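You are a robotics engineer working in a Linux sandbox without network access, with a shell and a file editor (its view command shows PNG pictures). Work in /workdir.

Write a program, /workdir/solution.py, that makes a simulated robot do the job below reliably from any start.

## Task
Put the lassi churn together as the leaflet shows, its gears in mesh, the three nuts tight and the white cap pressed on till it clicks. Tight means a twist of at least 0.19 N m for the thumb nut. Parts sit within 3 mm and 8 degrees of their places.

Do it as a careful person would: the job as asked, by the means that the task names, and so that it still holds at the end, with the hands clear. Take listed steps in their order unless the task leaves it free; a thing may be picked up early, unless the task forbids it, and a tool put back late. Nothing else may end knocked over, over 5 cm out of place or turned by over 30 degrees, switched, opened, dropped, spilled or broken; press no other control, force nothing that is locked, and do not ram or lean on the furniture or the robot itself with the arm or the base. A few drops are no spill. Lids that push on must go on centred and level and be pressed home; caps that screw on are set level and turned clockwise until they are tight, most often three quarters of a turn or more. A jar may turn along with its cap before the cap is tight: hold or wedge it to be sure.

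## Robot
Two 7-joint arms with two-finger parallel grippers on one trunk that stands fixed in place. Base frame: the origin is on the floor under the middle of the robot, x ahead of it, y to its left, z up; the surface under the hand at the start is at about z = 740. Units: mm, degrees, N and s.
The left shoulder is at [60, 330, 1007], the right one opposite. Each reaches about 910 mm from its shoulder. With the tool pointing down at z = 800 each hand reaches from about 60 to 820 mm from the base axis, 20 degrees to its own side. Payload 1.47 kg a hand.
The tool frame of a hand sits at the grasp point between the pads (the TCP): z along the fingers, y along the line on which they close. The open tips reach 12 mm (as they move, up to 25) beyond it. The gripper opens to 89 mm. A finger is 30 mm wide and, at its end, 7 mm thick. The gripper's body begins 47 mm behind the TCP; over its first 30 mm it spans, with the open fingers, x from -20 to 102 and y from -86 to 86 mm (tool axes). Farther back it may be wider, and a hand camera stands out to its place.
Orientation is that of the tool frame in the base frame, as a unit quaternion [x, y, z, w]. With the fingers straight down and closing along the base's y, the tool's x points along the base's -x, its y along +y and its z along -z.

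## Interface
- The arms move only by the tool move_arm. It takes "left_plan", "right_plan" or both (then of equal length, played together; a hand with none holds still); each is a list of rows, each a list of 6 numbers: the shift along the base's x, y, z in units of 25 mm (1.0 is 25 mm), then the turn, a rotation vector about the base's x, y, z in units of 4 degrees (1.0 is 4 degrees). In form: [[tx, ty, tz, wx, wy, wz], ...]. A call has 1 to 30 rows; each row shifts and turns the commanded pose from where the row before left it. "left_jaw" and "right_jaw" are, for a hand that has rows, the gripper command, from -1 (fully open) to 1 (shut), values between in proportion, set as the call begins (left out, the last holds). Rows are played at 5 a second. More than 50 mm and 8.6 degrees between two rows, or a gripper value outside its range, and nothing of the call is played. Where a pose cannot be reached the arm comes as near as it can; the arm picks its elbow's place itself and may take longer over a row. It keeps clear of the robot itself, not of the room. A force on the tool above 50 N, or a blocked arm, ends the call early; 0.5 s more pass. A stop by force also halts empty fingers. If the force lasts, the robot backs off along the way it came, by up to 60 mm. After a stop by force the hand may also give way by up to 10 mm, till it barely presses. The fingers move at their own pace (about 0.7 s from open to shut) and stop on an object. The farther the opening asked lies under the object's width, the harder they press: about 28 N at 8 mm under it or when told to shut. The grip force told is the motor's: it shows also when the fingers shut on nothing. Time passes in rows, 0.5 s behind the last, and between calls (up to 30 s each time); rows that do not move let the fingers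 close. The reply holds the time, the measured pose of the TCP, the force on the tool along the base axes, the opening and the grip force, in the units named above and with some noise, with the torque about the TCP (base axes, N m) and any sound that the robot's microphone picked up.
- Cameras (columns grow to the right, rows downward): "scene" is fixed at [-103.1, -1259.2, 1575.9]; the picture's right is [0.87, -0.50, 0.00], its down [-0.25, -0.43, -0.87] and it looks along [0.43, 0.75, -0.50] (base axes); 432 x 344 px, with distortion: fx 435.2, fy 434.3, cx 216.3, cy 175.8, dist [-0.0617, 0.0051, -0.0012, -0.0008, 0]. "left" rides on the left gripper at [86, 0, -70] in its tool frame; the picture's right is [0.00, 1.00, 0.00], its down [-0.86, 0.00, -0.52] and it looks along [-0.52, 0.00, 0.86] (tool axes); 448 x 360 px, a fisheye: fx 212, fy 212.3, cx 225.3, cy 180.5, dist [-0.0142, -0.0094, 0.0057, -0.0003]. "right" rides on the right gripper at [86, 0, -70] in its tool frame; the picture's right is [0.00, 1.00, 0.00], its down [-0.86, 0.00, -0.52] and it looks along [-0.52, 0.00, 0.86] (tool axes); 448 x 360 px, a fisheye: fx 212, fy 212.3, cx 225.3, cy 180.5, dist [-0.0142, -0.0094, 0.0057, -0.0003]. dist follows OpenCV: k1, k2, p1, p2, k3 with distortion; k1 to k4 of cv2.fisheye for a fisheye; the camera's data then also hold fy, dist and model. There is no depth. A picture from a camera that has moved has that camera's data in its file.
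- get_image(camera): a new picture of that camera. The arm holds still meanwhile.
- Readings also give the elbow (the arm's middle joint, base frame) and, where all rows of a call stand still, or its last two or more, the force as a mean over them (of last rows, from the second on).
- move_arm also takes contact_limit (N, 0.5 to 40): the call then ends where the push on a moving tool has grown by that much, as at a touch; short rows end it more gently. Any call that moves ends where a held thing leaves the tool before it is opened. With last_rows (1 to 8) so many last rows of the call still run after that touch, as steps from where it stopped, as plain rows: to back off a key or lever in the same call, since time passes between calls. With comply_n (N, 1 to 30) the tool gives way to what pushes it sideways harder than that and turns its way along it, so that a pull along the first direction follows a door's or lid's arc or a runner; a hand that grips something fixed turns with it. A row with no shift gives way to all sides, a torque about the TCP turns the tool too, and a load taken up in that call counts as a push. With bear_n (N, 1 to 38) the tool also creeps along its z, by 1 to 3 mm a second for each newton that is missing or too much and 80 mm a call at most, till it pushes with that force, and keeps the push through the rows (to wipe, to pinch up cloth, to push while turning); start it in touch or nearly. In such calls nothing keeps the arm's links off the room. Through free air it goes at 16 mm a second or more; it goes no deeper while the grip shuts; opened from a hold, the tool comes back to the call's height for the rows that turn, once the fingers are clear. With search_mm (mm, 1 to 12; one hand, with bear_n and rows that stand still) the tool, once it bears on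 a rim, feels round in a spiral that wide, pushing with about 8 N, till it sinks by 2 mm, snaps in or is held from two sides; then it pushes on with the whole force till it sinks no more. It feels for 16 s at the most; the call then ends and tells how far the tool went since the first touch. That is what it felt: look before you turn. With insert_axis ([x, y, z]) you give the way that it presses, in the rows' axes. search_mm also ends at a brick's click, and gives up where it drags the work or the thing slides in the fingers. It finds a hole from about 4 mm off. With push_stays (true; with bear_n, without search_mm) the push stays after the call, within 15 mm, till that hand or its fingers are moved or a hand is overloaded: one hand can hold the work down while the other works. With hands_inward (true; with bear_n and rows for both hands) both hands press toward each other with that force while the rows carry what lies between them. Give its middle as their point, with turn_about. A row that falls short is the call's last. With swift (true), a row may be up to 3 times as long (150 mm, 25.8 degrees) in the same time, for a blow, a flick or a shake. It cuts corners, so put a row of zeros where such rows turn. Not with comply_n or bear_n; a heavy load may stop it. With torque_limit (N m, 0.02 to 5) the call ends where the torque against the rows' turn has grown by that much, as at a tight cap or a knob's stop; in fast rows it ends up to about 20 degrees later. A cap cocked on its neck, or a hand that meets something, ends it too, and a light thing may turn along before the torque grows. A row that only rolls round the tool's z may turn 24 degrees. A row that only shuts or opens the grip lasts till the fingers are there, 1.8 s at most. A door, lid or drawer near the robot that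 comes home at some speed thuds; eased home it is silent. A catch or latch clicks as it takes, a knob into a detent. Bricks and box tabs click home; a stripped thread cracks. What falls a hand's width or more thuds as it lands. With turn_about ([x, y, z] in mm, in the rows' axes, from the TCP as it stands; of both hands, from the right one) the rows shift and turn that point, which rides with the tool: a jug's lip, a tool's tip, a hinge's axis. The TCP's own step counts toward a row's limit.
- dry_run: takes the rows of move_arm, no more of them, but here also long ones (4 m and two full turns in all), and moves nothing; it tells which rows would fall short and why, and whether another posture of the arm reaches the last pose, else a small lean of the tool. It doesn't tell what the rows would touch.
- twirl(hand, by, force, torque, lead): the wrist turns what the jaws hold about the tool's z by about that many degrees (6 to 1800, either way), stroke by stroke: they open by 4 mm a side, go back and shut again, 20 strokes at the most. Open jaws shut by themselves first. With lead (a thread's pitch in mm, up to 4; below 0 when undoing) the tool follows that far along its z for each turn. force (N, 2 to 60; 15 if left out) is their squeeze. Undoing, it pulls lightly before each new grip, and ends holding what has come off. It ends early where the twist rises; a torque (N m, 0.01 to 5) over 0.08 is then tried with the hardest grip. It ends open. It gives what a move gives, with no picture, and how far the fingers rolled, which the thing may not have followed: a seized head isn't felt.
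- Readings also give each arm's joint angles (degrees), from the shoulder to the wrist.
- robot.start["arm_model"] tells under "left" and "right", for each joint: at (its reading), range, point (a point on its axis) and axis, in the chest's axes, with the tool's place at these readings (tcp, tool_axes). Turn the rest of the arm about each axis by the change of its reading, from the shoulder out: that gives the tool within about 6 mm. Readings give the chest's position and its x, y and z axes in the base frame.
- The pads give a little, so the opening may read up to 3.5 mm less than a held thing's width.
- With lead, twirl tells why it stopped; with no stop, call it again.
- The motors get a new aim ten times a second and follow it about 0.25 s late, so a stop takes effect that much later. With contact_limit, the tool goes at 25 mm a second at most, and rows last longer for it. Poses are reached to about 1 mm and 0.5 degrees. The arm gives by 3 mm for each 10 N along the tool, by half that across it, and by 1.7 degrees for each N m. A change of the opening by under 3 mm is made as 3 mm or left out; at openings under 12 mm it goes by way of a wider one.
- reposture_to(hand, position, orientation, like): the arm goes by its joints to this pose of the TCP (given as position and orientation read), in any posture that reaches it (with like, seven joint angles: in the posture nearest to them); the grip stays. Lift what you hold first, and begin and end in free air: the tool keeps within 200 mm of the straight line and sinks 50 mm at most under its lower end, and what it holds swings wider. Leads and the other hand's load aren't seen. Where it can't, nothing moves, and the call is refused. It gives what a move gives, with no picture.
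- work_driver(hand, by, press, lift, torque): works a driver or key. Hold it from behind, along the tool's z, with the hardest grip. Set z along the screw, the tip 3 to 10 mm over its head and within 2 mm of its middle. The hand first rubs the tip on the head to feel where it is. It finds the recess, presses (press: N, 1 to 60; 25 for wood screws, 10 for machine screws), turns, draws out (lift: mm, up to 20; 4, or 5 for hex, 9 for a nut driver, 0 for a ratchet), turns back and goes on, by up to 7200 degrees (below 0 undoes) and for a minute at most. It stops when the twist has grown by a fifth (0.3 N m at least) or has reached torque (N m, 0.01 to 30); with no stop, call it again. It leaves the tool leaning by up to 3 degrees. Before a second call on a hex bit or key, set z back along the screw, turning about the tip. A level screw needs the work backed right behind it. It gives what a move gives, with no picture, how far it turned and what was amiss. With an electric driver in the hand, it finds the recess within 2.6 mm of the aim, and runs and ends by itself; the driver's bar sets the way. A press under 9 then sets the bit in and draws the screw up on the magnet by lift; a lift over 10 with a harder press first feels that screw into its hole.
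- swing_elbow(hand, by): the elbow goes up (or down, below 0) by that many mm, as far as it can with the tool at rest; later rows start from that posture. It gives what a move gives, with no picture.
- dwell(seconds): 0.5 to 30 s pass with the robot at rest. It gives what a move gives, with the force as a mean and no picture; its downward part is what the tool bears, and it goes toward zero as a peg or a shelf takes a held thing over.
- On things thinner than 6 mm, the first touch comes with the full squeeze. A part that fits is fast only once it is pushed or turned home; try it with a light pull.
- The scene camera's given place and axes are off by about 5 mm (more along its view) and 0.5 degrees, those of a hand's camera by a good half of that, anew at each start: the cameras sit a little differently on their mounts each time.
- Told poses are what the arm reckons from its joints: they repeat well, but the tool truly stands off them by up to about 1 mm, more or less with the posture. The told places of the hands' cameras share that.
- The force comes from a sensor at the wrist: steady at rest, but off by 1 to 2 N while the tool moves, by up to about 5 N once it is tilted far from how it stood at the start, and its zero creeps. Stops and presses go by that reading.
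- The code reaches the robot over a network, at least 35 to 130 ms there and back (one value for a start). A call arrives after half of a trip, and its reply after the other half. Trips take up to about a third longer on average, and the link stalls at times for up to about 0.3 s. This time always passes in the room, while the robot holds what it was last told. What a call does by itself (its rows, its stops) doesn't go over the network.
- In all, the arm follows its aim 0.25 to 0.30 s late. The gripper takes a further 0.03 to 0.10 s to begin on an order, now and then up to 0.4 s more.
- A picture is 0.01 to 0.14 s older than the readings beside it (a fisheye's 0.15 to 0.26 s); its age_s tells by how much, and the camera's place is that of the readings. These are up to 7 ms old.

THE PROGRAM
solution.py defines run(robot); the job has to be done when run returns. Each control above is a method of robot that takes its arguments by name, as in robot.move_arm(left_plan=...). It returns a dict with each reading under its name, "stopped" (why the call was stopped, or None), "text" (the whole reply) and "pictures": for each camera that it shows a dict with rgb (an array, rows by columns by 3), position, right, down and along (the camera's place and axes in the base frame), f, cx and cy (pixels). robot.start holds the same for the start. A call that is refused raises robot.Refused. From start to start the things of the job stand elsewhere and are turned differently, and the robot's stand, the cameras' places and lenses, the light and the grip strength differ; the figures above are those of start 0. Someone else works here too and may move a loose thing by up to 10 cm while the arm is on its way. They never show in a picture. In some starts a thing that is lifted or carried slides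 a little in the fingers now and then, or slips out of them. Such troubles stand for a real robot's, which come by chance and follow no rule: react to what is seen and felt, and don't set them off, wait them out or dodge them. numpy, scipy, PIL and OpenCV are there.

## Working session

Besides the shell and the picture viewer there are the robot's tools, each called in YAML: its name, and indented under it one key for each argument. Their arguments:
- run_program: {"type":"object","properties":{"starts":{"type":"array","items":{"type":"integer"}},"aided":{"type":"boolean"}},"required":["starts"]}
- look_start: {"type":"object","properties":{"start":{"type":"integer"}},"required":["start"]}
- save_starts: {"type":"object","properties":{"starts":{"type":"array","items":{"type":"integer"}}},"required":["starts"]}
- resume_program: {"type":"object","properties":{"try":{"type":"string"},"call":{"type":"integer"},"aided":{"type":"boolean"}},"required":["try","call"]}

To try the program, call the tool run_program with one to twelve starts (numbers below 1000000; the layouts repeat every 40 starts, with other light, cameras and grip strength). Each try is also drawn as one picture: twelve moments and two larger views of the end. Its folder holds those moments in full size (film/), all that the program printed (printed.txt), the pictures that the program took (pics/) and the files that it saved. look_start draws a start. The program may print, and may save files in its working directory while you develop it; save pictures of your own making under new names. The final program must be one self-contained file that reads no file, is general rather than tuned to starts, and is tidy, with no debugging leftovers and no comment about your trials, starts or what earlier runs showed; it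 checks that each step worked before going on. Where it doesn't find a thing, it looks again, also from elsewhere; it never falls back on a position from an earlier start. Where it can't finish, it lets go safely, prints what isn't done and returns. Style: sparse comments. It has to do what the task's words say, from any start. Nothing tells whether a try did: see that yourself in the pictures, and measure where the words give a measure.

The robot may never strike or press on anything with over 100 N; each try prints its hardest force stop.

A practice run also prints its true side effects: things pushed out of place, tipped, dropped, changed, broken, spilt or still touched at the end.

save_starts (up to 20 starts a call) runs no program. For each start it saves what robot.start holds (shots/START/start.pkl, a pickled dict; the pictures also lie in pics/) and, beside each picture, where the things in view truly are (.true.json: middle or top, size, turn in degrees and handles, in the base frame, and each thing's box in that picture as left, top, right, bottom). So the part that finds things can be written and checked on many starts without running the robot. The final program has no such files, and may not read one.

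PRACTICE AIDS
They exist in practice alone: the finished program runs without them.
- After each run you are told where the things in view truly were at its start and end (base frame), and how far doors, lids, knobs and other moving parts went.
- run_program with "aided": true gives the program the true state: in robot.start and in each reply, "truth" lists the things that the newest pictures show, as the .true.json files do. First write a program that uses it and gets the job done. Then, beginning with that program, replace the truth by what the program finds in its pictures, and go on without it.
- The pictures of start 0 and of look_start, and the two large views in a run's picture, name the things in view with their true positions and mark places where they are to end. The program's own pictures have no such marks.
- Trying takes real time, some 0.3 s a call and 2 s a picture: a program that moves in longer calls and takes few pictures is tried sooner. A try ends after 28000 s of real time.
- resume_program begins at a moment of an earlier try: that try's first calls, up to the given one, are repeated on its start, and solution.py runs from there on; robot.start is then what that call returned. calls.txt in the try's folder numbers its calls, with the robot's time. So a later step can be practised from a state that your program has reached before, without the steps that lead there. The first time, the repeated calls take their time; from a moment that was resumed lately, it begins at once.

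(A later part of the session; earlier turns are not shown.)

View /workdir/v/a.jpg

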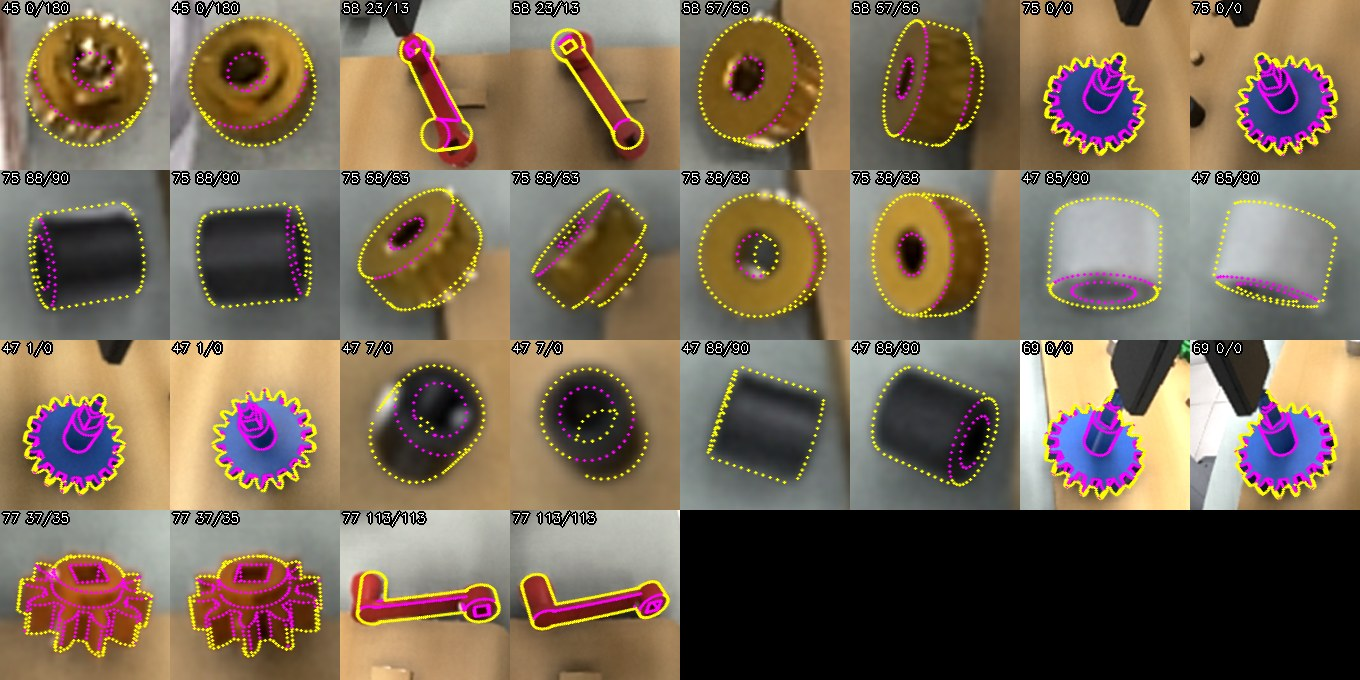

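```bash
cd /workdir && ls -la . src exp && wc -l src/*.py
```

```text
.:
total 156
drwxr-xr-x 10 agent agent  4096 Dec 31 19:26 .
drwxr-xr-x 22 root  root   4096 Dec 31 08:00 ..
drwxr-xr-x  2 agent agent  4096 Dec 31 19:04 __pycache__
-rw-r--r--  1 agent agent   282 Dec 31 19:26 both.sh
-rwxr-xr-x  1 agent agent   126 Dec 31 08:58 build.sh
-rw-r--r--  1 agent agent  1641 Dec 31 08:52 cad1.pkl
-rw-r--r--  1 agent agent  1338 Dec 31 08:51 cad1.py
-rw-r--r--  1 agent agent   278 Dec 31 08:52 cad2.pkl
-rw-r--r--  1 agent agent  1073 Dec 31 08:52 cad2.py
-rw-r--r--  1 agent agent  1157 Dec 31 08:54 cad3.pkl
-rw-r--r--  1 agent agent  1815 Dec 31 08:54 cad3.py
-rw-r--r--  1 agent agent  3481 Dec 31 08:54 cadfit.py
-rw-r--r--  1 agent agent  4606 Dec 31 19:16 dev.py
drwxr-xr-x  2 agent agent  4096 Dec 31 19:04 exp
-rw-r--r--  1 agent agent  2304 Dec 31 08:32 geo.py
-rw-r--r--  1 agent agent   403 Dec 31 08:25 leaf.py
-rw-r--r--  1 agent agent  1297 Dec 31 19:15 old_calibrate.py
drwxr-xr-x  2 agent agent  4096 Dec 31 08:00 pics
-rw-r--r--  1 agent agent   529 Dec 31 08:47 plotD.py
-rw-r--r--  1 agent agent   869 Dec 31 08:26 reach.py
drwxr-xr-x 26 agent agent  4096 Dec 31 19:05 runs
drwxr-xr-x 42 agent agent  4096 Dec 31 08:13 shots
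-rw-r--r--  1 agent agent 30778 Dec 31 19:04 solution.py
drwxr-xr-x  2 agent agent  4096 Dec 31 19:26 src
drwxr-xr-x  3 agent agent  4096 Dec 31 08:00 start0
-rw-r--r--  1 agent agent   790 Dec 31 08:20 stats.py
-rw-r--r--  1 agent agent  1544 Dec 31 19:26 t_find.py
-rw-r--r--  1 agent agent   559 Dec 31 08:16 up.py
drwxr-xr-x  2 agent agent  4096 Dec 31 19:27 v

exp:
total 56
drwxr-xr-x  2 agent agent 4096 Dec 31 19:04 .
drwxr-xr-x 10 agent agent 4096 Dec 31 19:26 ..
-rw-r--r--  1 agent agent 2571 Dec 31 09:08 common.py
-rw-r--r--  1 agent agent  967 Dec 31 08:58 e1.py
-rw-r--r--  1 agent agent  492 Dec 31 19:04 e10.py
-rw-r--r--  1 agent agent  776 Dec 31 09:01 e2.py
-rw-r--r--  1 agent agent 1723 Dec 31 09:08 e3.py
-rw-r--r--  1 agent agent 2214 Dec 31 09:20 e4.py
-rw-r--r--  1 agent agent  665 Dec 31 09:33 e5.py
-rw-r--r--  1 agent agent 1240 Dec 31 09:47 e6.py
-rw-r--r--  1 agent agent 1906 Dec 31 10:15 e7.py
-rw-r--r--  1 agent agent  947 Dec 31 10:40 e8.py
-rw-r--r--  1 agent agent 2267 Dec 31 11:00 e9.py
-rw-r--r--  1 agent agent  398 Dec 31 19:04 watch.py

src:
total 80
drwxr-xr-x  2 agent agent  4096 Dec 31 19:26 .
drwxr-xr-x 10 agent agent  4096 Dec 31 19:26 ..
-rw-r--r--  1 agent agent  2516 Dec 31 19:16 a_geom.py
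-rw-r--r--  1 agent agent  7001 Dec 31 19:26 b_shape.py
-rw-r--r--  1 agent agent  1223 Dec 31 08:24 base0.py
-rw-r--r--  1 agent agent  2894 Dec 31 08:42 base1.py
-rw-r--r--  1 agent agent  3874 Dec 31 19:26 c_parts.py
-rw-r--r--  1 agent agent 14478 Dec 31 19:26 d_view.py
-rw-r--r--  1 agent agent  9238 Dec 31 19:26 e_find.py
-rw-r--r--  1 agent agent  8687 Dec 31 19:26 f_bench.py
-rw-r--r--  1 agent agent  5580 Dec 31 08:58 g_arm.py
   99 src/a_geom.py
  134 src/b_shape.py
   25 src/base0.py
   50 src/base1.py
   60 src/c_parts.py
  275 src/d_view.py
  170 src/e_find.py
  149 src/f_bench.py
  113 src/g_arm.py
 1075 total
```

```bash
cd /workdir && cat src/a_geom.py src/b_shape.py src/c_parts.py
```

```text
"""Assembles the lassi churn: shaft, whisk, deck, gears, spacers, cover, nuts, crank and cap.

Poses are 4 x 4 matrices in the base frame; lengths are in mm and angles in degrees.
"""
import functools
import itertools

import cv2
import numpy as np
from scipy import ndimage
from scipy.spatial.transform import Rotation

UP = np.array([0.0, 0.0, 1.0])


# ---------------------------------------------------------------- geometry

def unit(v):
    return v / (np.linalg.norm(v, axis=-1, keepdims=True) + 1e-12)


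def wrap(angle, period=360.0):
    return (angle + period / 2) % period - period / 2


def polar(angle, radius=1.0):
    a = np.radians(angle)
    return np.stack([radius * np.cos(a), radius * np.sin(a), 0 * a * radius], axis=-1)


def bearing(v):
    return np.degrees(np.arctan2(v[1], v[0]))


def shift(x=0.0, y=0.0, z=0.0):
    pose = np.eye(4)
    pose[:3, 3] = x, y, z
    return pose


def turn(x=0.0, y=0.0, z=0.0):
    pose = np.eye(4)
    pose[:3, :3] = cv2.Rodrigues(np.radians([x, y, z]))[0]
    return pose


def inverse(pose):
    back = np.eye(4)
    back[:3, :3] = pose[:3, :3].T
    back[:3, 3] = -pose[:3, 3] @ pose[:3, :3]
    return back


def apply(pose, points):
    return np.asarray(points, float) @ pose[:3, :3].T + pose[:3, 3]


def nudged(pose, step):
    """The pose shifted by step[:3] and turned about its own origin by step[3:]."""
    new = turn(*step[3:]) @ pose
    new[:3, 3] = pose[:3, 3] + step[:3]
    return new


def between(start, end):
    """The step that nudges start into end."""
    spin = Rotation.from_matrix(end[:3, :3] @ start[:3, :3].T).as_rotvec(degrees=True)
    return np.r_[end[:3, 3] - start[:3, 3], spin]


def yaw_of(pose):
    return np.degrees(np.arctan2(pose[1, 0] - pose[0, 1], pose[0, 0] + pose[1, 1]))


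def tilt_of(pose):
    return np.degrees(np.arccos(np.clip(pose[2, 2], -1, 1)))


def level(pose):
    return shift(*pose[:3, 3]) @ turn(z=yaw_of(pose))


def apart(a, b):
    """Level distance between two points."""
    return float(np.hypot(a[0] - b[0], a[1] - b[1]))


def box_span(origin, rays, low, high):
    """Ray parameters at which rays enter and leave a box."""
    rays = np.where(abs(rays) < 1e-9, 1e-9, rays)
    a, b = (low - origin) / rays, (high - origin) / rays
    return np.minimum(a, b).max(axis=-1), np.maximum(a, b).min(axis=-1)


def box_distance(points, low, high):
    over = np.maximum(low - points, points - high)
    return np.linalg.norm(np.maximum(over, 0), axis=-1) + np.minimum(over.max(axis=-1), 0)


# ---------------------------------------------------------------- solid models

class Prism:
    """A counter-clockwise outline drawn out from height z0 to z1."""

    def __init__(self, outline, z0, z1, bevel=0.0, plain=True):
        self.outline = np.array(outline, float)[:, :2]
        self.z0, self.z1, self.bevel = z0, z1, bevel
        self.plain = plain  # has the part's own colour
        self.circle = None

    def rim(self, pitch):
        """Evenly spaced points on the outline, and its direction at them."""
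        sides = np.roll(self.outline, -1, axis=0) - self.outline
        ends = np.r_[0, np.cumsum(np.linalg.norm(sides, axis=1))]
        count = max(16, int(ends[-1] / pitch))
        along = (np.arange(count) + 0.5) * ends[-1] / count
        k = np.searchsorted(ends, along) - 1
        return self.outline[k] + unit(sides[k]) * (along - ends[k])[:, None], unit(sides[k])

    def corners(self):
        sides = unit(np.roll(self.outline, -1, axis=0) - self.outline)
        return self.outline[(sides * np.roll(sides, 1, axis=0)).sum(axis=1) < 0.7]


def disc(radius, z0, z1, at=(0, 0), **more):
    prism = Prism(polar(np.linspace(0, 360, int(32 + radius), endpoint=False), radius)[:, :2] + at[:2], z0, z1, **more)
    prism.circle = np.array(at[:2], float), radius
    return prism


def block(length, width, z0, z1, at=(0, 0), **more):
    return Prism(np.array([[1, 1], [-1, 1], [-1, -1], [1, -1]]) * [length / 2, width / 2] + at[:2], z0, z1, **more)


def plate(circles, z0, z1, **more):
    points = np.vstack([polar(np.arange(0, 360, 4.0), r)[:, :2] + at[:2] for at, r in circles])
    return Prism(cv2.convexHull(points.astype(np.float32))[:, 0], z0, z1, **more)


def lifted(points, z):
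    return np.c_[points, np.broadcast_to(z, len(points))]


class Shape:
    """Prisms with bores, kept as edge samples and as a map of the heights between which they are solid."""
    SKIN = 0.3

    def __init__(self, solids, bores=(), pitch=1.3):
        self.solids, self.bores, self.pitch = solids, bores, pitch
        corners = np.vstack([lifted(s.outline, z) for s in solids for z in (s.z0, s.z1)])
        self.low, self.high = corners.min(axis=0) - 1, corners.max(axis=0) + 1
        self.middle = (self.low + self.high) / 2
        self.radius = np.linalg.norm(corners - self.middle, axis=1).max()
        self.girth = np.linalg.norm((corners - self.middle)[:, :2], axis=1).max()
        self.cell = 0.15 if self.radius < 60 else 0.3
        self._map_heights()
        self._sample_edges()
        self.cloud = np.vstack([lifted(s.rim(3.0)[0], z) for s in solids
                                for z in np.linspace(s.z0, s.z1, 2 + int((s.z1 - s.z0) / 6))])
        points = np.random.default_rng(0).uniform(self.low, self.high, (4000, 3))
        self.bulk = points[self.contains(points)][:300]

    def _footprint(self, prism, grow):
        size = np.ceil((self.high - self.low)[:2] / self.cell).astype(int) + 1
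        mask = np.zeros(size[::-1], np.uint8)
        cv2.fillPoly(mask, [np.round((prism.outline - self.low[:2]) / self.cell * 16).astype(np.int32)], 1, shift=4)
        kernel = cv2.getStructuringElement(cv2.MORPH_ELLIPSE, (2 * round(self.SKIN / self.cell) + 1,) * 2)
        return (cv2.dilate if grow else cv2.erode)(mask, kernel).T > 0

    def _map_heights(self):
        masks = [self._footprint(s, False) for s in self.solids]
        self.floor = np.min([np.where(m, s.z0, 1e3) for m, s in zip(masks, self.solids)], axis=0)
        self.roof = np.max([np.where(m, s.z1, -1e3) for m, s in zip(masks, self.solids)], axis=0)
        for bore in self.bores:
            mask = self._footprint(bore, True)
            from_above = mask & (self.roof <= bore.z1 + 0.01)
            self.roof[from_above] = np.minimum(self.roof[from_above], bore.z0)
            self.floor[mask & ~from_above] = bore.z1

    def contains(self, points):
        i = np.clip(((points[..., 0] - self.low[0]) / self.cell + 0.5).astype(int), 0, self.roof.shape[0] - 1)
        j = np.clip(((points[..., 1] - self.low[1]) / self.cell + 0.5).astype(int), 0, self.roof.shape[1] - 1)
        return (points[..., 2] < self.roof[i, j] - self.SKIN) & (points[..., 2] > self.floor[i, j] + self.SKIN)

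    def _sample_edges(self):
        rows = []
        for prism, sense in [(s, 1) for s in self.solids] + [(b, -1) for b in self.bores]:
            rim, along = prism.rim(self.pitch)
            out = sense * along[:, ::-1] * [1, -1]
            for z, up in (prism.z0, -1), (prism.z1, 1):
                around = [self.contains(lifted(rim + side * out, z + rise)) for side in (-0.7, 0.7) for rise in (-0.6, 0.6)]
                real = np.sum(around, axis=0) % 2 == 1
                points = lifted(rim - prism.bevel * out, z - up * prism.bevel)
                rows.append(lifted(np.c_[points, lifted(along, 0)], prism.plain)[real])
            for corner in prism.corners():
                rows.append(np.array([[*corner, z, 0, 0, 1, prism.plain] for z in self._heights(prism)]).reshape(-1, 7))
        self.fixed_edges = np.vstack(rows)

    def _heights(self, prism):
        return np.arange(prism.z0 + 1.2, prism.z1 - 1.0, self.pitch)

    def hit(self, eye, points, beyond=False):
        """Which of the sight lines to these points pass through the solid, before the point or also beyond it."""
        rays = unit(points - eye)
        near, far = box_span(eye, rays, self.low, self.high)
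        near = np.maximum(near, 0)
        if not beyond:
            far = np.minimum(far, np.linalg.norm(points - eye, axis=1) - 1.0)
        result = far > near
        if result.any():
            near, far, rays = near[result], far[result], rays[result]
            steps = np.linspace(0, 1, int(np.clip((far - near).max() / 0.8, 3, 110)))
            depth = near[:, None] + (far - near)[:, None] * steps
            result[result] = self.contains(eye + rays[:, None] * depth[..., None]).any(axis=1)
        return result

    def edges(self, eye):
        """Edge points seen from eye, their directions, and the side (+1, -1) on which the part ends there, else 0."""
        rows = [self.fixed_edges]
        for prism in self.solids:
            if prism.circle and apart(eye, prism.circle[0]) > 1.05 * prism.circle[1]:
                at, radius = prism.circle
                half = np.degrees(np.arccos(radius / apart(eye, at)))
                for side in polar(bearing(eye[:2] - at) + np.array([-half, half]), radius)[:, :2] + at:
                    rows.append(np.array([[*side, z, 0, 0, 1, prism.plain] for z in self._heights(prism)]).reshape(-1, 7))
        rows = np.vstack(rows)
        across = np.cross(unit(rows[:, :3] - eye), rows[:, 3:6])
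        keep = (np.linalg.norm(across, axis=1) > 0.3) & ~self.hit(eye, rows[:, :3])
        rows, across = rows[keep], 1.2 * unit(across[keep])
        left, right = (self.hit(eye, rows[:, :3] + s * across, True) for s in (-1, 1))
        return rows[:, :3], rows[:, 3:6], (left * 1.0 - right) * rows[:, 6]


# ---------------------------------------------------------------- the churn

def toothed(count, height):
    pitch_radius = 1.5 * count
    flank = [(pitch_radius - 3.85, 2.0), (pitch_radius - 0.4, 2.0), (pitch_radius + 2.6, 0.72)]
    tooth = np.array([(r, -w, 0) for r, w in flank] + [(r, w, 0) for r, w in flank[::-1]])
    return Prism(np.vstack([apply(turn(z=360 * k / count), tooth) for k in range(count)]), 0, height)


EARS = np.array([[95, 0, 0], [-95, 0, 0.0]])
STUDS = np.array([[-34, 30, 0], [60, 48, 0], [20, -52, 0.0]])
LARGE_PIN, MIDDLE_PIN, SPOUT = np.array([[51.3, 0, 0], [16.5, 28.8, 0], [-48, -28, 0.0]])
RIM = 86.0
HOLDER = np.array([115, 100, 1.0])
SHAPES = {
    'pot': Shape([disc(82, 0, RIM)] + [block(24, 24, 82, 86, 0.98 * at) for at in EARS]
                 + [disc(4, 86, 97, at, bevel=1) for at in EARS], [disc(78.3, 3, RIM)], pitch=2.0),
    'bearing': Shape([disc(10, 3, 24)], [disc(3.8, 3, 24)]),
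    'shaft': Shape([disc(3.5, 0, 17), disc(9, 17, 20), block(8, 8, 20, 98)]),
    'star': Shape([disc(12, 0, 14), block(58, 6.4, 1, 13), block(6.4, 58, 1, 13)], [block(8.8, 8.8, 0, 14)]),
    'sleeve': Shape([disc(11, 0, 16, bevel=0.4)], [disc(6, 0, 16, bevel=0.3)]),
    'deck': Shape([plate([((0, 0), 85)] + [(at, 11) for at in EARS], -5, 0), disc(15.2, 0, 14, SPOUT)]
                  + [disc(3.9, 0, 32, at, bevel=0.6, plain=False) for at in STUDS]
                  + [disc(3.9, 0, 13, at, bevel=0.8, plain=False) for at in (LARGE_PIN, MIDDLE_PIN)],
                  [disc(6, -5, 0), disc(11.9, -5, 14, SPOUT)] + [disc(4.3, -5, 0, at) for at in EARS], pitch=2.0),
    'small gear': Shape([toothed(10, 9), disc(9.5, 9, 14, bevel=0.2)], [block(8.6, 8.6, 0, 14)]),
    'middle gear': Shape([toothed(12, 9), disc(9.5, 9, 14, bevel=0.2)], [disc(4.3, 0, 14)]),
    'large gear': Shape([toothed(18, 9), disc(8, 9, 30), block(8, 8, 30, 42), disc(2.9, 42, 51, bevel=0.4)]),
    'spacer': Shape([disc(8, 0, 16, bevel=0.3)], [disc(4.4, 0, 16, bevel=0.2)]),
    'cover': Shape([plate([(at - LARGE_PIN, 14) for at in STUDS] + [((0, 0), 20)], 0, 4, plain=False), disc(14, 4, 16)],
                   [disc(4.4, 0, 4, at - LARGE_PIN, plain=False) for at in STUDS] + [disc(8.5, 0, 16)], pitch=1.6),
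    'nut': Shape([disc(12.1, 4, 14, bevel=0.2), disc(7.5, 0, 4)], [disc(3.7, 0, 14, bevel=0.4)]),
    'crank': Shape([disc(10.5, 0, 12), block(70, 14, 7, 12, (35, 0)), disc(8.5, 7, 38, (69, 0))], [block(8.8, 8.8, 0, 12)]),
    'cap': Shape([disc(8.8, 0, 15.3, bevel=0.7)], [disc(3.2, 0, 10)]),
    'gear board': Shape([block(320, 290, -10, 0), disc(12, 0, 21, HOLDER), disc(5.5, 0, 8, (-45, -45))]
                        + [disc(3.5, 0, 7, at) for at in ((-45, 0), (-45, 50), (-45, 100), (-110, -100))], pitch=5),
    'deck board': Shape([block(330, 290, -10, 0), block(24, 12, 0, 8, (-95, -115))]
                        + [block(120, 10, 0, 8, (-90, y)) for y in (35, 105)], pitch=5),
}
PAINT = {'star': 'brown', 'sleeve': 'white cream steel', 'cap': 'white cream steel', 'small gear': 'orange', 'middle gear': 'green',
         'large gear': 'blue', 'spacer': 'black', 'nut': 'brass', 'crank': 'red', 'deck': 'cream white',
         'gear board': 'wood', 'deck board': 'wood'}
# The least turn about its axis that leaves a part looking the same; round parts have none.
PERIOD = {'pot': 180, 'shaft': 90, 'star': 90, 'deck': 360, 'small gear': 180, 'middle gear': 30, 'large gear': 180,
          'cover': 360, 'crank': 360}
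COUNT = {'star': 2, 'spacer': 3, 'nut': 3}
REVERSIBLE = 'star', 'sleeve', 'spacer'


class Part:
    def __init__(self, kind, pose, sure=True):
        self.kind, self.pose = kind, pose
        self.shape, self.colour = SHAPES[kind], PAINT.get(kind)
        self.sure = sure  # the pose is measured, not guessed from a patch of colour

    @property
    def middle(self):
        return apply(self.pose, self.shape.middle)
```

```bash
cd /workdir && cat src/d_view.py
```

```text
# ---------------------------------------------------------------- the hand's shape

CAMERA_PLACE = np.array([86.0, 0.0, -70.0])
# Stretches of an open finger's outline as its camera sees it: from, to, outward.
FINGER_OUTLINE = [((-14, 44.3, -30), (-14, 44.3, 5), (0, -1, 0)), ((-10, 44.5, 10.6), (10, 44.5, 10.6), (0, 0, 1.5)),
                  ((15, 47.5, 10.9), (15, 51, 10.9), (0, 0, 1.4)), ((15, 52.2, 0), (15, 52.2, 8), (0, 1, 0))]


def tip_reach(opening):
    """How far the finger tips stand beyond the TCP."""
    return np.sqrt(55.0 ** 2 - (opening / 2 - 9) ** 2) - 30.0


def finger_boxes(opening):
    tip, inner = tip_reach(opening), opening / 2
    boxes = []
    for thick, start, end in (8, tip - 10, tip), (11, tip - 26, tip - 10), (15, tip - 42, tip - 26), (30, -47, tip - 42):
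        boxes.append(((-15, inner, start), (15, inner + thick, end)))
        boxes.append(((-15, -inner - thick, start), (15, -inner, end)))
    return np.array(boxes, float)


def body_boxes(opening):
    half = 62 + 0.27 * opening
    return np.array([((-20, -half, -77), (20, half, -36)), ((-38, -55, -150), (38, 55, -47)),
                     ((-48, -48, -290), (48, 48, -150)), ((68, -22, -95), (104, 22, -58)),
                     ((38, -12, -135), (85, 12, -85)), ((-72, -25, -140), (-38, 25, -85))], float)


# ---------------------------------------------------------------- pictures

TABLE, BOARD = 740.0, 750.0
# Mean and spread of lightness, warmth and redness, all measured from the table's own.
COLOURS = {
    'table': ((0, 0, 0), (0.17, 0.04, 0.014)), 'wood': ((-0.15, 0.53, 0), (0.2, 0.08, 0.02)),
    'white': ((0.2, 0.04, 0.04), (0.25, 0.05, 0.015)), 'cream': ((0.15, 0.11, 0.03), (0.22, 0.035, 0.014)),
    'steel': ((-0.35, 0, 0.025), (0.25, 0.05, 0.018)), 'black': ((-1.3, 0.12, 0.04), (0.35, 0.16, 0.04)),
    'brown': ((-0.65, 0.68, 0.1), (0.35, 0.13, 0.03)), 'orange': ((-0.6, 1.25, 0.09), (0.4, 0.25, 0.07)),
    'brass': ((-0.6, 1.1, -0.23), (0.5, 0.28, 0.1)), 'red': ((-0.6, 0.85, 0.58), (0.4, 0.25, 0.2)),
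    'green': ((-0.6, -0.1, -0.6), (0.4, 0.17, 0.22)), 'blue': ((-0.6, -0.85, 0), (0.4, 0.3, 0.07)),
    'blend': ((-0.2, 0.27, 0.005), (0.3, 0.12, 0.025)), 'glass': ((-0.15, -0.08, 0.025), (0.22, 0.05, 0.018)),
}


def shades(rgb):
    r, g, b = np.moveaxis(np.log(cv2.GaussianBlur(rgb, (0, 0), 0.6) + 6), 2, 0)
    return np.dstack([(r + g + b) / 3, 0.905 * r - 0.015 * g - 0.89 * b, 0.66 * r - 1.12 * g + 0.46 * b])


def likeness(values, mean, spread):
    return (1 + np.square((values - np.float32(mean)) / np.float32(spread)).sum(axis=-1) / 12) ** -7.5


class Camera:
    """What is learnt about one camera: how it really sits on its mount, and its colour cast."""

    def __init__(self):
        self.mount = np.eye(4)
        self.cast = np.zeros(3, np.float32)


class View:
    """One fisheye picture, taken with the hand at pose `hand` and its fingers `opening` apart."""

    def __init__(self, picture, camera, hand, opening):
        self.camera, self.hand, self.opening = camera, hand, opening
        self.told = shift(*picture['position'])
        axes = np.array([picture['right'], picture['down'], picture['along']]).T
        self.told[:3, :3] = Rotation.from_matrix(axes).as_matrix()
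        self.focal = np.array([picture['f'], picture['fy']])
        self.centre = np.array([picture['cx'], picture['cy']])
        self.lens = np.r_[picture['dist'][3::-1], 1.0]
        self.rgb = cv2.GaussianBlur(np.asarray(picture['rgb'], np.float32), (0, 0), 0.6)
        r, g, b = np.moveaxis(np.log(self.rgb + 40), 2, 0)
        self.tones = np.dstack([(r + g + b) / 3, r - g, (r + g) / 2 - b])

    @property
    def pose(self):
        return self.told @ self.camera.mount

    def to_pixels(self, local):
        side = np.hypot(local[..., 0], local[..., 1]) + 1e-9
        angle = np.minimum(np.arctan2(side, local[..., 2]), 1.6)
        return local[..., :2] * (angle * np.polyval(self.lens, angle ** 2) / side)[..., None] * self.focal + self.centre

    def project(self, points):
        return self.to_pixels(apply(inverse(self.pose), points))

    def rays(self, pixels):
        flat = (np.asarray(pixels, float) - self.centre) / self.focal
        angle = seen = np.linalg.norm(flat, axis=-1, keepdims=True) + 1e-9
        for _ in range(5):
            angle = seen / np.polyval(self.lens, angle ** 2)
        return np.concatenate([flat / seen * np.sin(angle), np.cos(angle)], axis=-1) @ self.pose[:3, :3].T

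    def on_plane(self, pixels, z):
        eye, rays = self.pose[:3, 3], self.rays(pixels)
        return eye + rays * (z - eye[2]) / np.minimum(rays[..., 2:], -1e-3)

    def clear(self):
        """1 where the picture shows the room, 0 where it shows the hand or nothing."""
        clear = np.zeros(self.rgb.shape[:2], np.float32)
        cv2.circle(clear[2:-2, 2:-2], np.int32(self.centre - 2), int(1.03 * self.focal[0]), 1, -1)
        lattice = np.array(list(itertools.product(np.linspace(0, 1, 5), repeat=3)))
        for low, high in np.r_[finger_boxes(self.opening), body_boxes(self.opening)[:2]]:
            cv2.fillConvexPoly(clear, cv2.convexHull(np.int32(self.project(apply(self.hand, low + lattice * (high - low))))), 0)
        return cv2.erode(clear, np.ones((5, 5)))

    def masks(self):
        """For each colour, how likely each pixel is to have it."""
        values = shades(self.rgb) - self.camera.cast
        table, wood = (likeness(values[..., 1:], *np.array(COLOURS[c])[:, 1:]) * self.clear for c in ('table', 'wood'))
        light = values[..., 0] + 0.15 * (wood > table)
        usual = np.median(light[self.clear > 0])
        weight = (table + wood) * (light > usual - 0.7)
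        excess, total = (cv2.GaussianBlur(np.float32(a), (0, 0), 14) for a in (weight * (light - usual), weight))
        values[..., 0] -= usual + excess / (total + 0.03)
        odds = {name: likeness(values, mean, spread) / np.float32(np.prod(spread) ** 0.7) for name, (mean, spread) in COLOURS.items()}
        total = sum(odds.values()) + 1e-9
        return {name: value / total for name, value in odds.items()}

    def mask(self, colour):
        return sum(self.masks[name] for name in colour.split())

    def shows(self, points, others=(), margin=1.0):
        """Which points are in the picture and hidden neither by the hand nor by the other parts."""
        pixels = self.project(points)
        seen = (pixels > 3).all(axis=1) & (pixels < np.array(self.rgb.shape[1::-1]) - 4).all(axis=1)
        seen &= np.linalg.norm((pixels - self.centre) / self.focal, axis=1) < 1.03
        to_hand = inverse(self.hand)
        eye = apply(to_hand, self.pose[:3, 3])
        rays = apply(to_hand, points) - eye
        for low, high in np.r_[finger_boxes(self.opening), body_boxes(self.opening)[:2]]:
            near, far = box_span(eye, rays, low - margin, high + margin)
            seen &= (near > far) | (near > 1) | (far < 0)
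        for other in others:
            back = inverse(other.pose)
            seen[seen] = ~other.shape.hit(apply(back, self.pose[:3, 3]), apply(back, points[seen]))
        return seen


def sample(image, pixels):
    return cv2.remap(image, pixels.astype(np.float32), None, cv2.INTER_CUBIC, borderMode=cv2.BORDER_REPLICATE)


def learn_colours(views):
    """Finds the camera's colour cast from the wooden boards."""
    values = np.vstack([shades(v.rgb)[v.clear > 0][::7, 1:] for v in views]) - COLOURS['wood'][0][1:]
    cast = np.array([0.0, -0.05])
    for width in 0.2, 0.12, 0.1, 0.1:
        cast = np.median(np.vstack([values[np.linalg.norm(values - cast, axis=1) < width], cast]), axis=0)
    views[0].camera.cast[1:] = cast


class Chart:
    """A level grid of square cells, onto which pictures are laid."""

    def __init__(self, low, high, cell):
        self.low, self.cell = np.array(low[:2], float), cell
        self.places = np.dstack(np.mgrid[low[0]:high[0]:cell, low[1]:high[1]:cell]).astype(float)

    def at(self, layer, points):
        index = np.clip(np.int32((points[..., :2] - self.low) / self.cell + 0.5), 0, np.array(layer.shape[:2]) - 1)
        return layer[index[..., 0], index[..., 1]]

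    def holds(self, point, margin):
        return box_distance(point[:2], self.low, self.places[-1, -1]) < -margin

    def lay(self, views, z, images):
        """The mean of the views' images on the plane at height z, and how well each cell is seen."""
        points = lifted(self.places.reshape(-1, 2), z).reshape(*self.places.shape[:2], 3)
        total, weights = 0, 1e-6
        for view in views:
            pixels, sight = np.float32(view.project(points)), unit(view.pose[:3, 3] - points)[..., 2]
            weight = cv2.remap(view.clear, pixels, None, cv2.INTER_NEAREST) * np.float32(np.maximum(sight - 0.35, 0) ** 2)
            total = total + weight * np.array([cv2.remap(image, pixels, None, cv2.INTER_LINEAR) for image in images(view)])
            weights = weights + weight
        return total / weights, weights


# ---------------------------------------------------------------- fitting models to pictures

class Outline:
    """The edges of a shape that one view can see, to be matched with those in its picture."""

    def __init__(self, shape, pose, view, colour=None, others=()):
        points, directions, sides = shape.edges(apply(inverse(pose), view.pose[:3, 3]))
        seen = view.shows(apply(pose, points), others)
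        self.points, self.directions, self.sides = points[seen], directions[seen], sides[seen]
        self.share = seen.mean() if len(seen) else 0.0
        self.view = view
        self.mask = view.mask(colour) if colour else None

    def match(self, pose, reach):
        """Looks across each edge for the picture's edge, `reach` mm to either side."""
        view = self.view
        to_camera = inverse(view.pose) @ pose
        local = apply(to_camera, self.points)
        pixels = view.to_pixels(local)
        along = unit(view.to_pixels(apply(to_camera, self.points + 0.1 * self.directions)) - pixels)
        self.normals = along[:, ::-1] * [-1, 1]
        self.spread = max(1.0, reach * view.focal[0] / np.linalg.norm(local, axis=1).mean())
        offsets = np.arange(-np.ceil(4 * self.spread) - 2, np.ceil(4 * self.spread) + 2.5) / 2
        grid = pixels[:, None] + offsets[:, None] * self.normals[:, None]
        profile = (sample(view.tones, grid - 0.6 * along[:, None]) + sample(view.tones, grid + 0.6 * along[:, None])) / 2
        slope = np.linalg.norm(profile[:, 2:] - profile[:, :-2], axis=2)
        merit = slope ** 2 / (slope ** 2 + 0.03 ** 2) * (0.6 + 0.4 * slope / (slope + 0.1))
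        if self.mask is not None:
            step = 1.5 * self.sides[:, None, None] * self.normals[:, None]
            drop = np.clip(sample(self.mask, grid - step) - sample(self.mask, grid + step), -0.2, 0.8)
            merit *= np.where(self.sides[:, None] == 0, 0.7, 0.3 + drop[:, 1:-1])
        before, here, after = slope[:, :-2], slope[:, 1:-1], slope[:, 2:]
        peak = (here >= before) & (here > after)
        place = offsets[2:-2] + 0.25 * (after - before) / np.maximum(2 * here - before - after, 1e-6) * peak
        merit = merit[:, 1:-1] * peak
        best = np.arange(len(pixels)), np.argmax(merit * np.exp(-0.5 * (place / self.spread) ** 2), axis=1)
        self.merit = merit[best]
        self.targets = pixels + place[best][:, None] * self.normals

    def misses(self, pose):
        return ((self.targets - self.view.project(apply(pose, self.points))) * self.normals).sum(axis=1)

    def equations(self, pose):
        """Weighted misses, and their slopes for nudges of the part and of the camera on its mount."""
        view, camera = self.view, self.view.pose
        world = apply(pose, self.points)
        local = apply(inverse(camera), world)
        pixels = view.to_pixels(local[:, None] + np.r_[np.zeros((1, 3)), 0.01 * np.eye(3)])
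        miss = ((self.targets - pixels[:, 0]) * self.normals).sum(axis=1)
        slope = ((pixels[:, 1:] - pixels[:, :1]) * self.normals[:, None]).sum(axis=2) / 0.01
        in_world = slope @ camera[:3, :3].T
        weight = np.sqrt(self.merit / (1 + (miss / (0.7 * self.spread)) ** 2)) / self.spread
        slopes = np.c_[in_world, np.radians(np.cross(world - pose[:3, 3], in_world)), -slope, -np.radians(np.cross(local, slope))]
        return slopes * weight[:, None], miss * weight

    def agreement(self, pose):
        self.match(pose, 0.5)
        return self.merit * np.exp(-0.5 * (self.misses(pose) / (0.8 * self.spread)) ** 2)


def fit(shape, pose, views, slack, colour=None, others=(), reaches=(3, 1.5, 0.7), expected=None):
    """Refines a pose, kept near `expected` within the six deviations `slack`. Returns it and how well it agrees."""
    expected = pose if expected is None else expected
    stiffness = np.diag(1 / np.square(slack))
    outlines = []
    for reach in reaches:
        outlines = [o for o in (Outline(shape, pose, v, colour, others) for v in views) if len(o.points) > 10]
        for _ in range(3):
            normal, pull = stiffness.copy(), stiffness @ between(pose, expected)
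            for outline in outlines:
                outline.match(pose, reach)
                slopes, miss = outline.equations(pose)
                normal += slopes[:, :6].T @ slopes[:, :6]
                pull += slopes[:, :6].T @ miss
            pose = nudged(pose, np.linalg.solve(normal, pull))
    return pose, float(np.concatenate([o.agreement(pose) for o in outlines]).mean()) if outlines else 0.0


def calibrate(views):
    """Finds where the camera really sits, from the outline of the open fingers in its views."""
    view, light = views[0], np.median([v.tones[..., 0] for v in views], axis=0)
    points = np.vstack([np.linspace(a, b, 12) for a, b, _ in FINGER_OUTLINE])
    outward = np.repeat([out for _, _, out in FINGER_OUTLINE], 12, axis=0)
    points, outward = (np.r_[a, a * [1, -1, 1]] for a in (points, outward))
    offset = np.zeros(3)
    for step, width in (2.5, 3), (0.8, 1.5), (0.25, 0.7), (0.08, 0.6):
        trials = offset + step * np.array(list(itertools.product(range(-4, 5), repeat=3)))
        beside, within = (sample(light, view.to_pixels(apply(inverse(view.told) @ view.hand, points + s * outward) - trials[:, None]))
                          for s in (width, -width))
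        offset = trials[np.argmax((beside - within).mean(axis=1))]
    view.camera.mount = shift(*offset)
```

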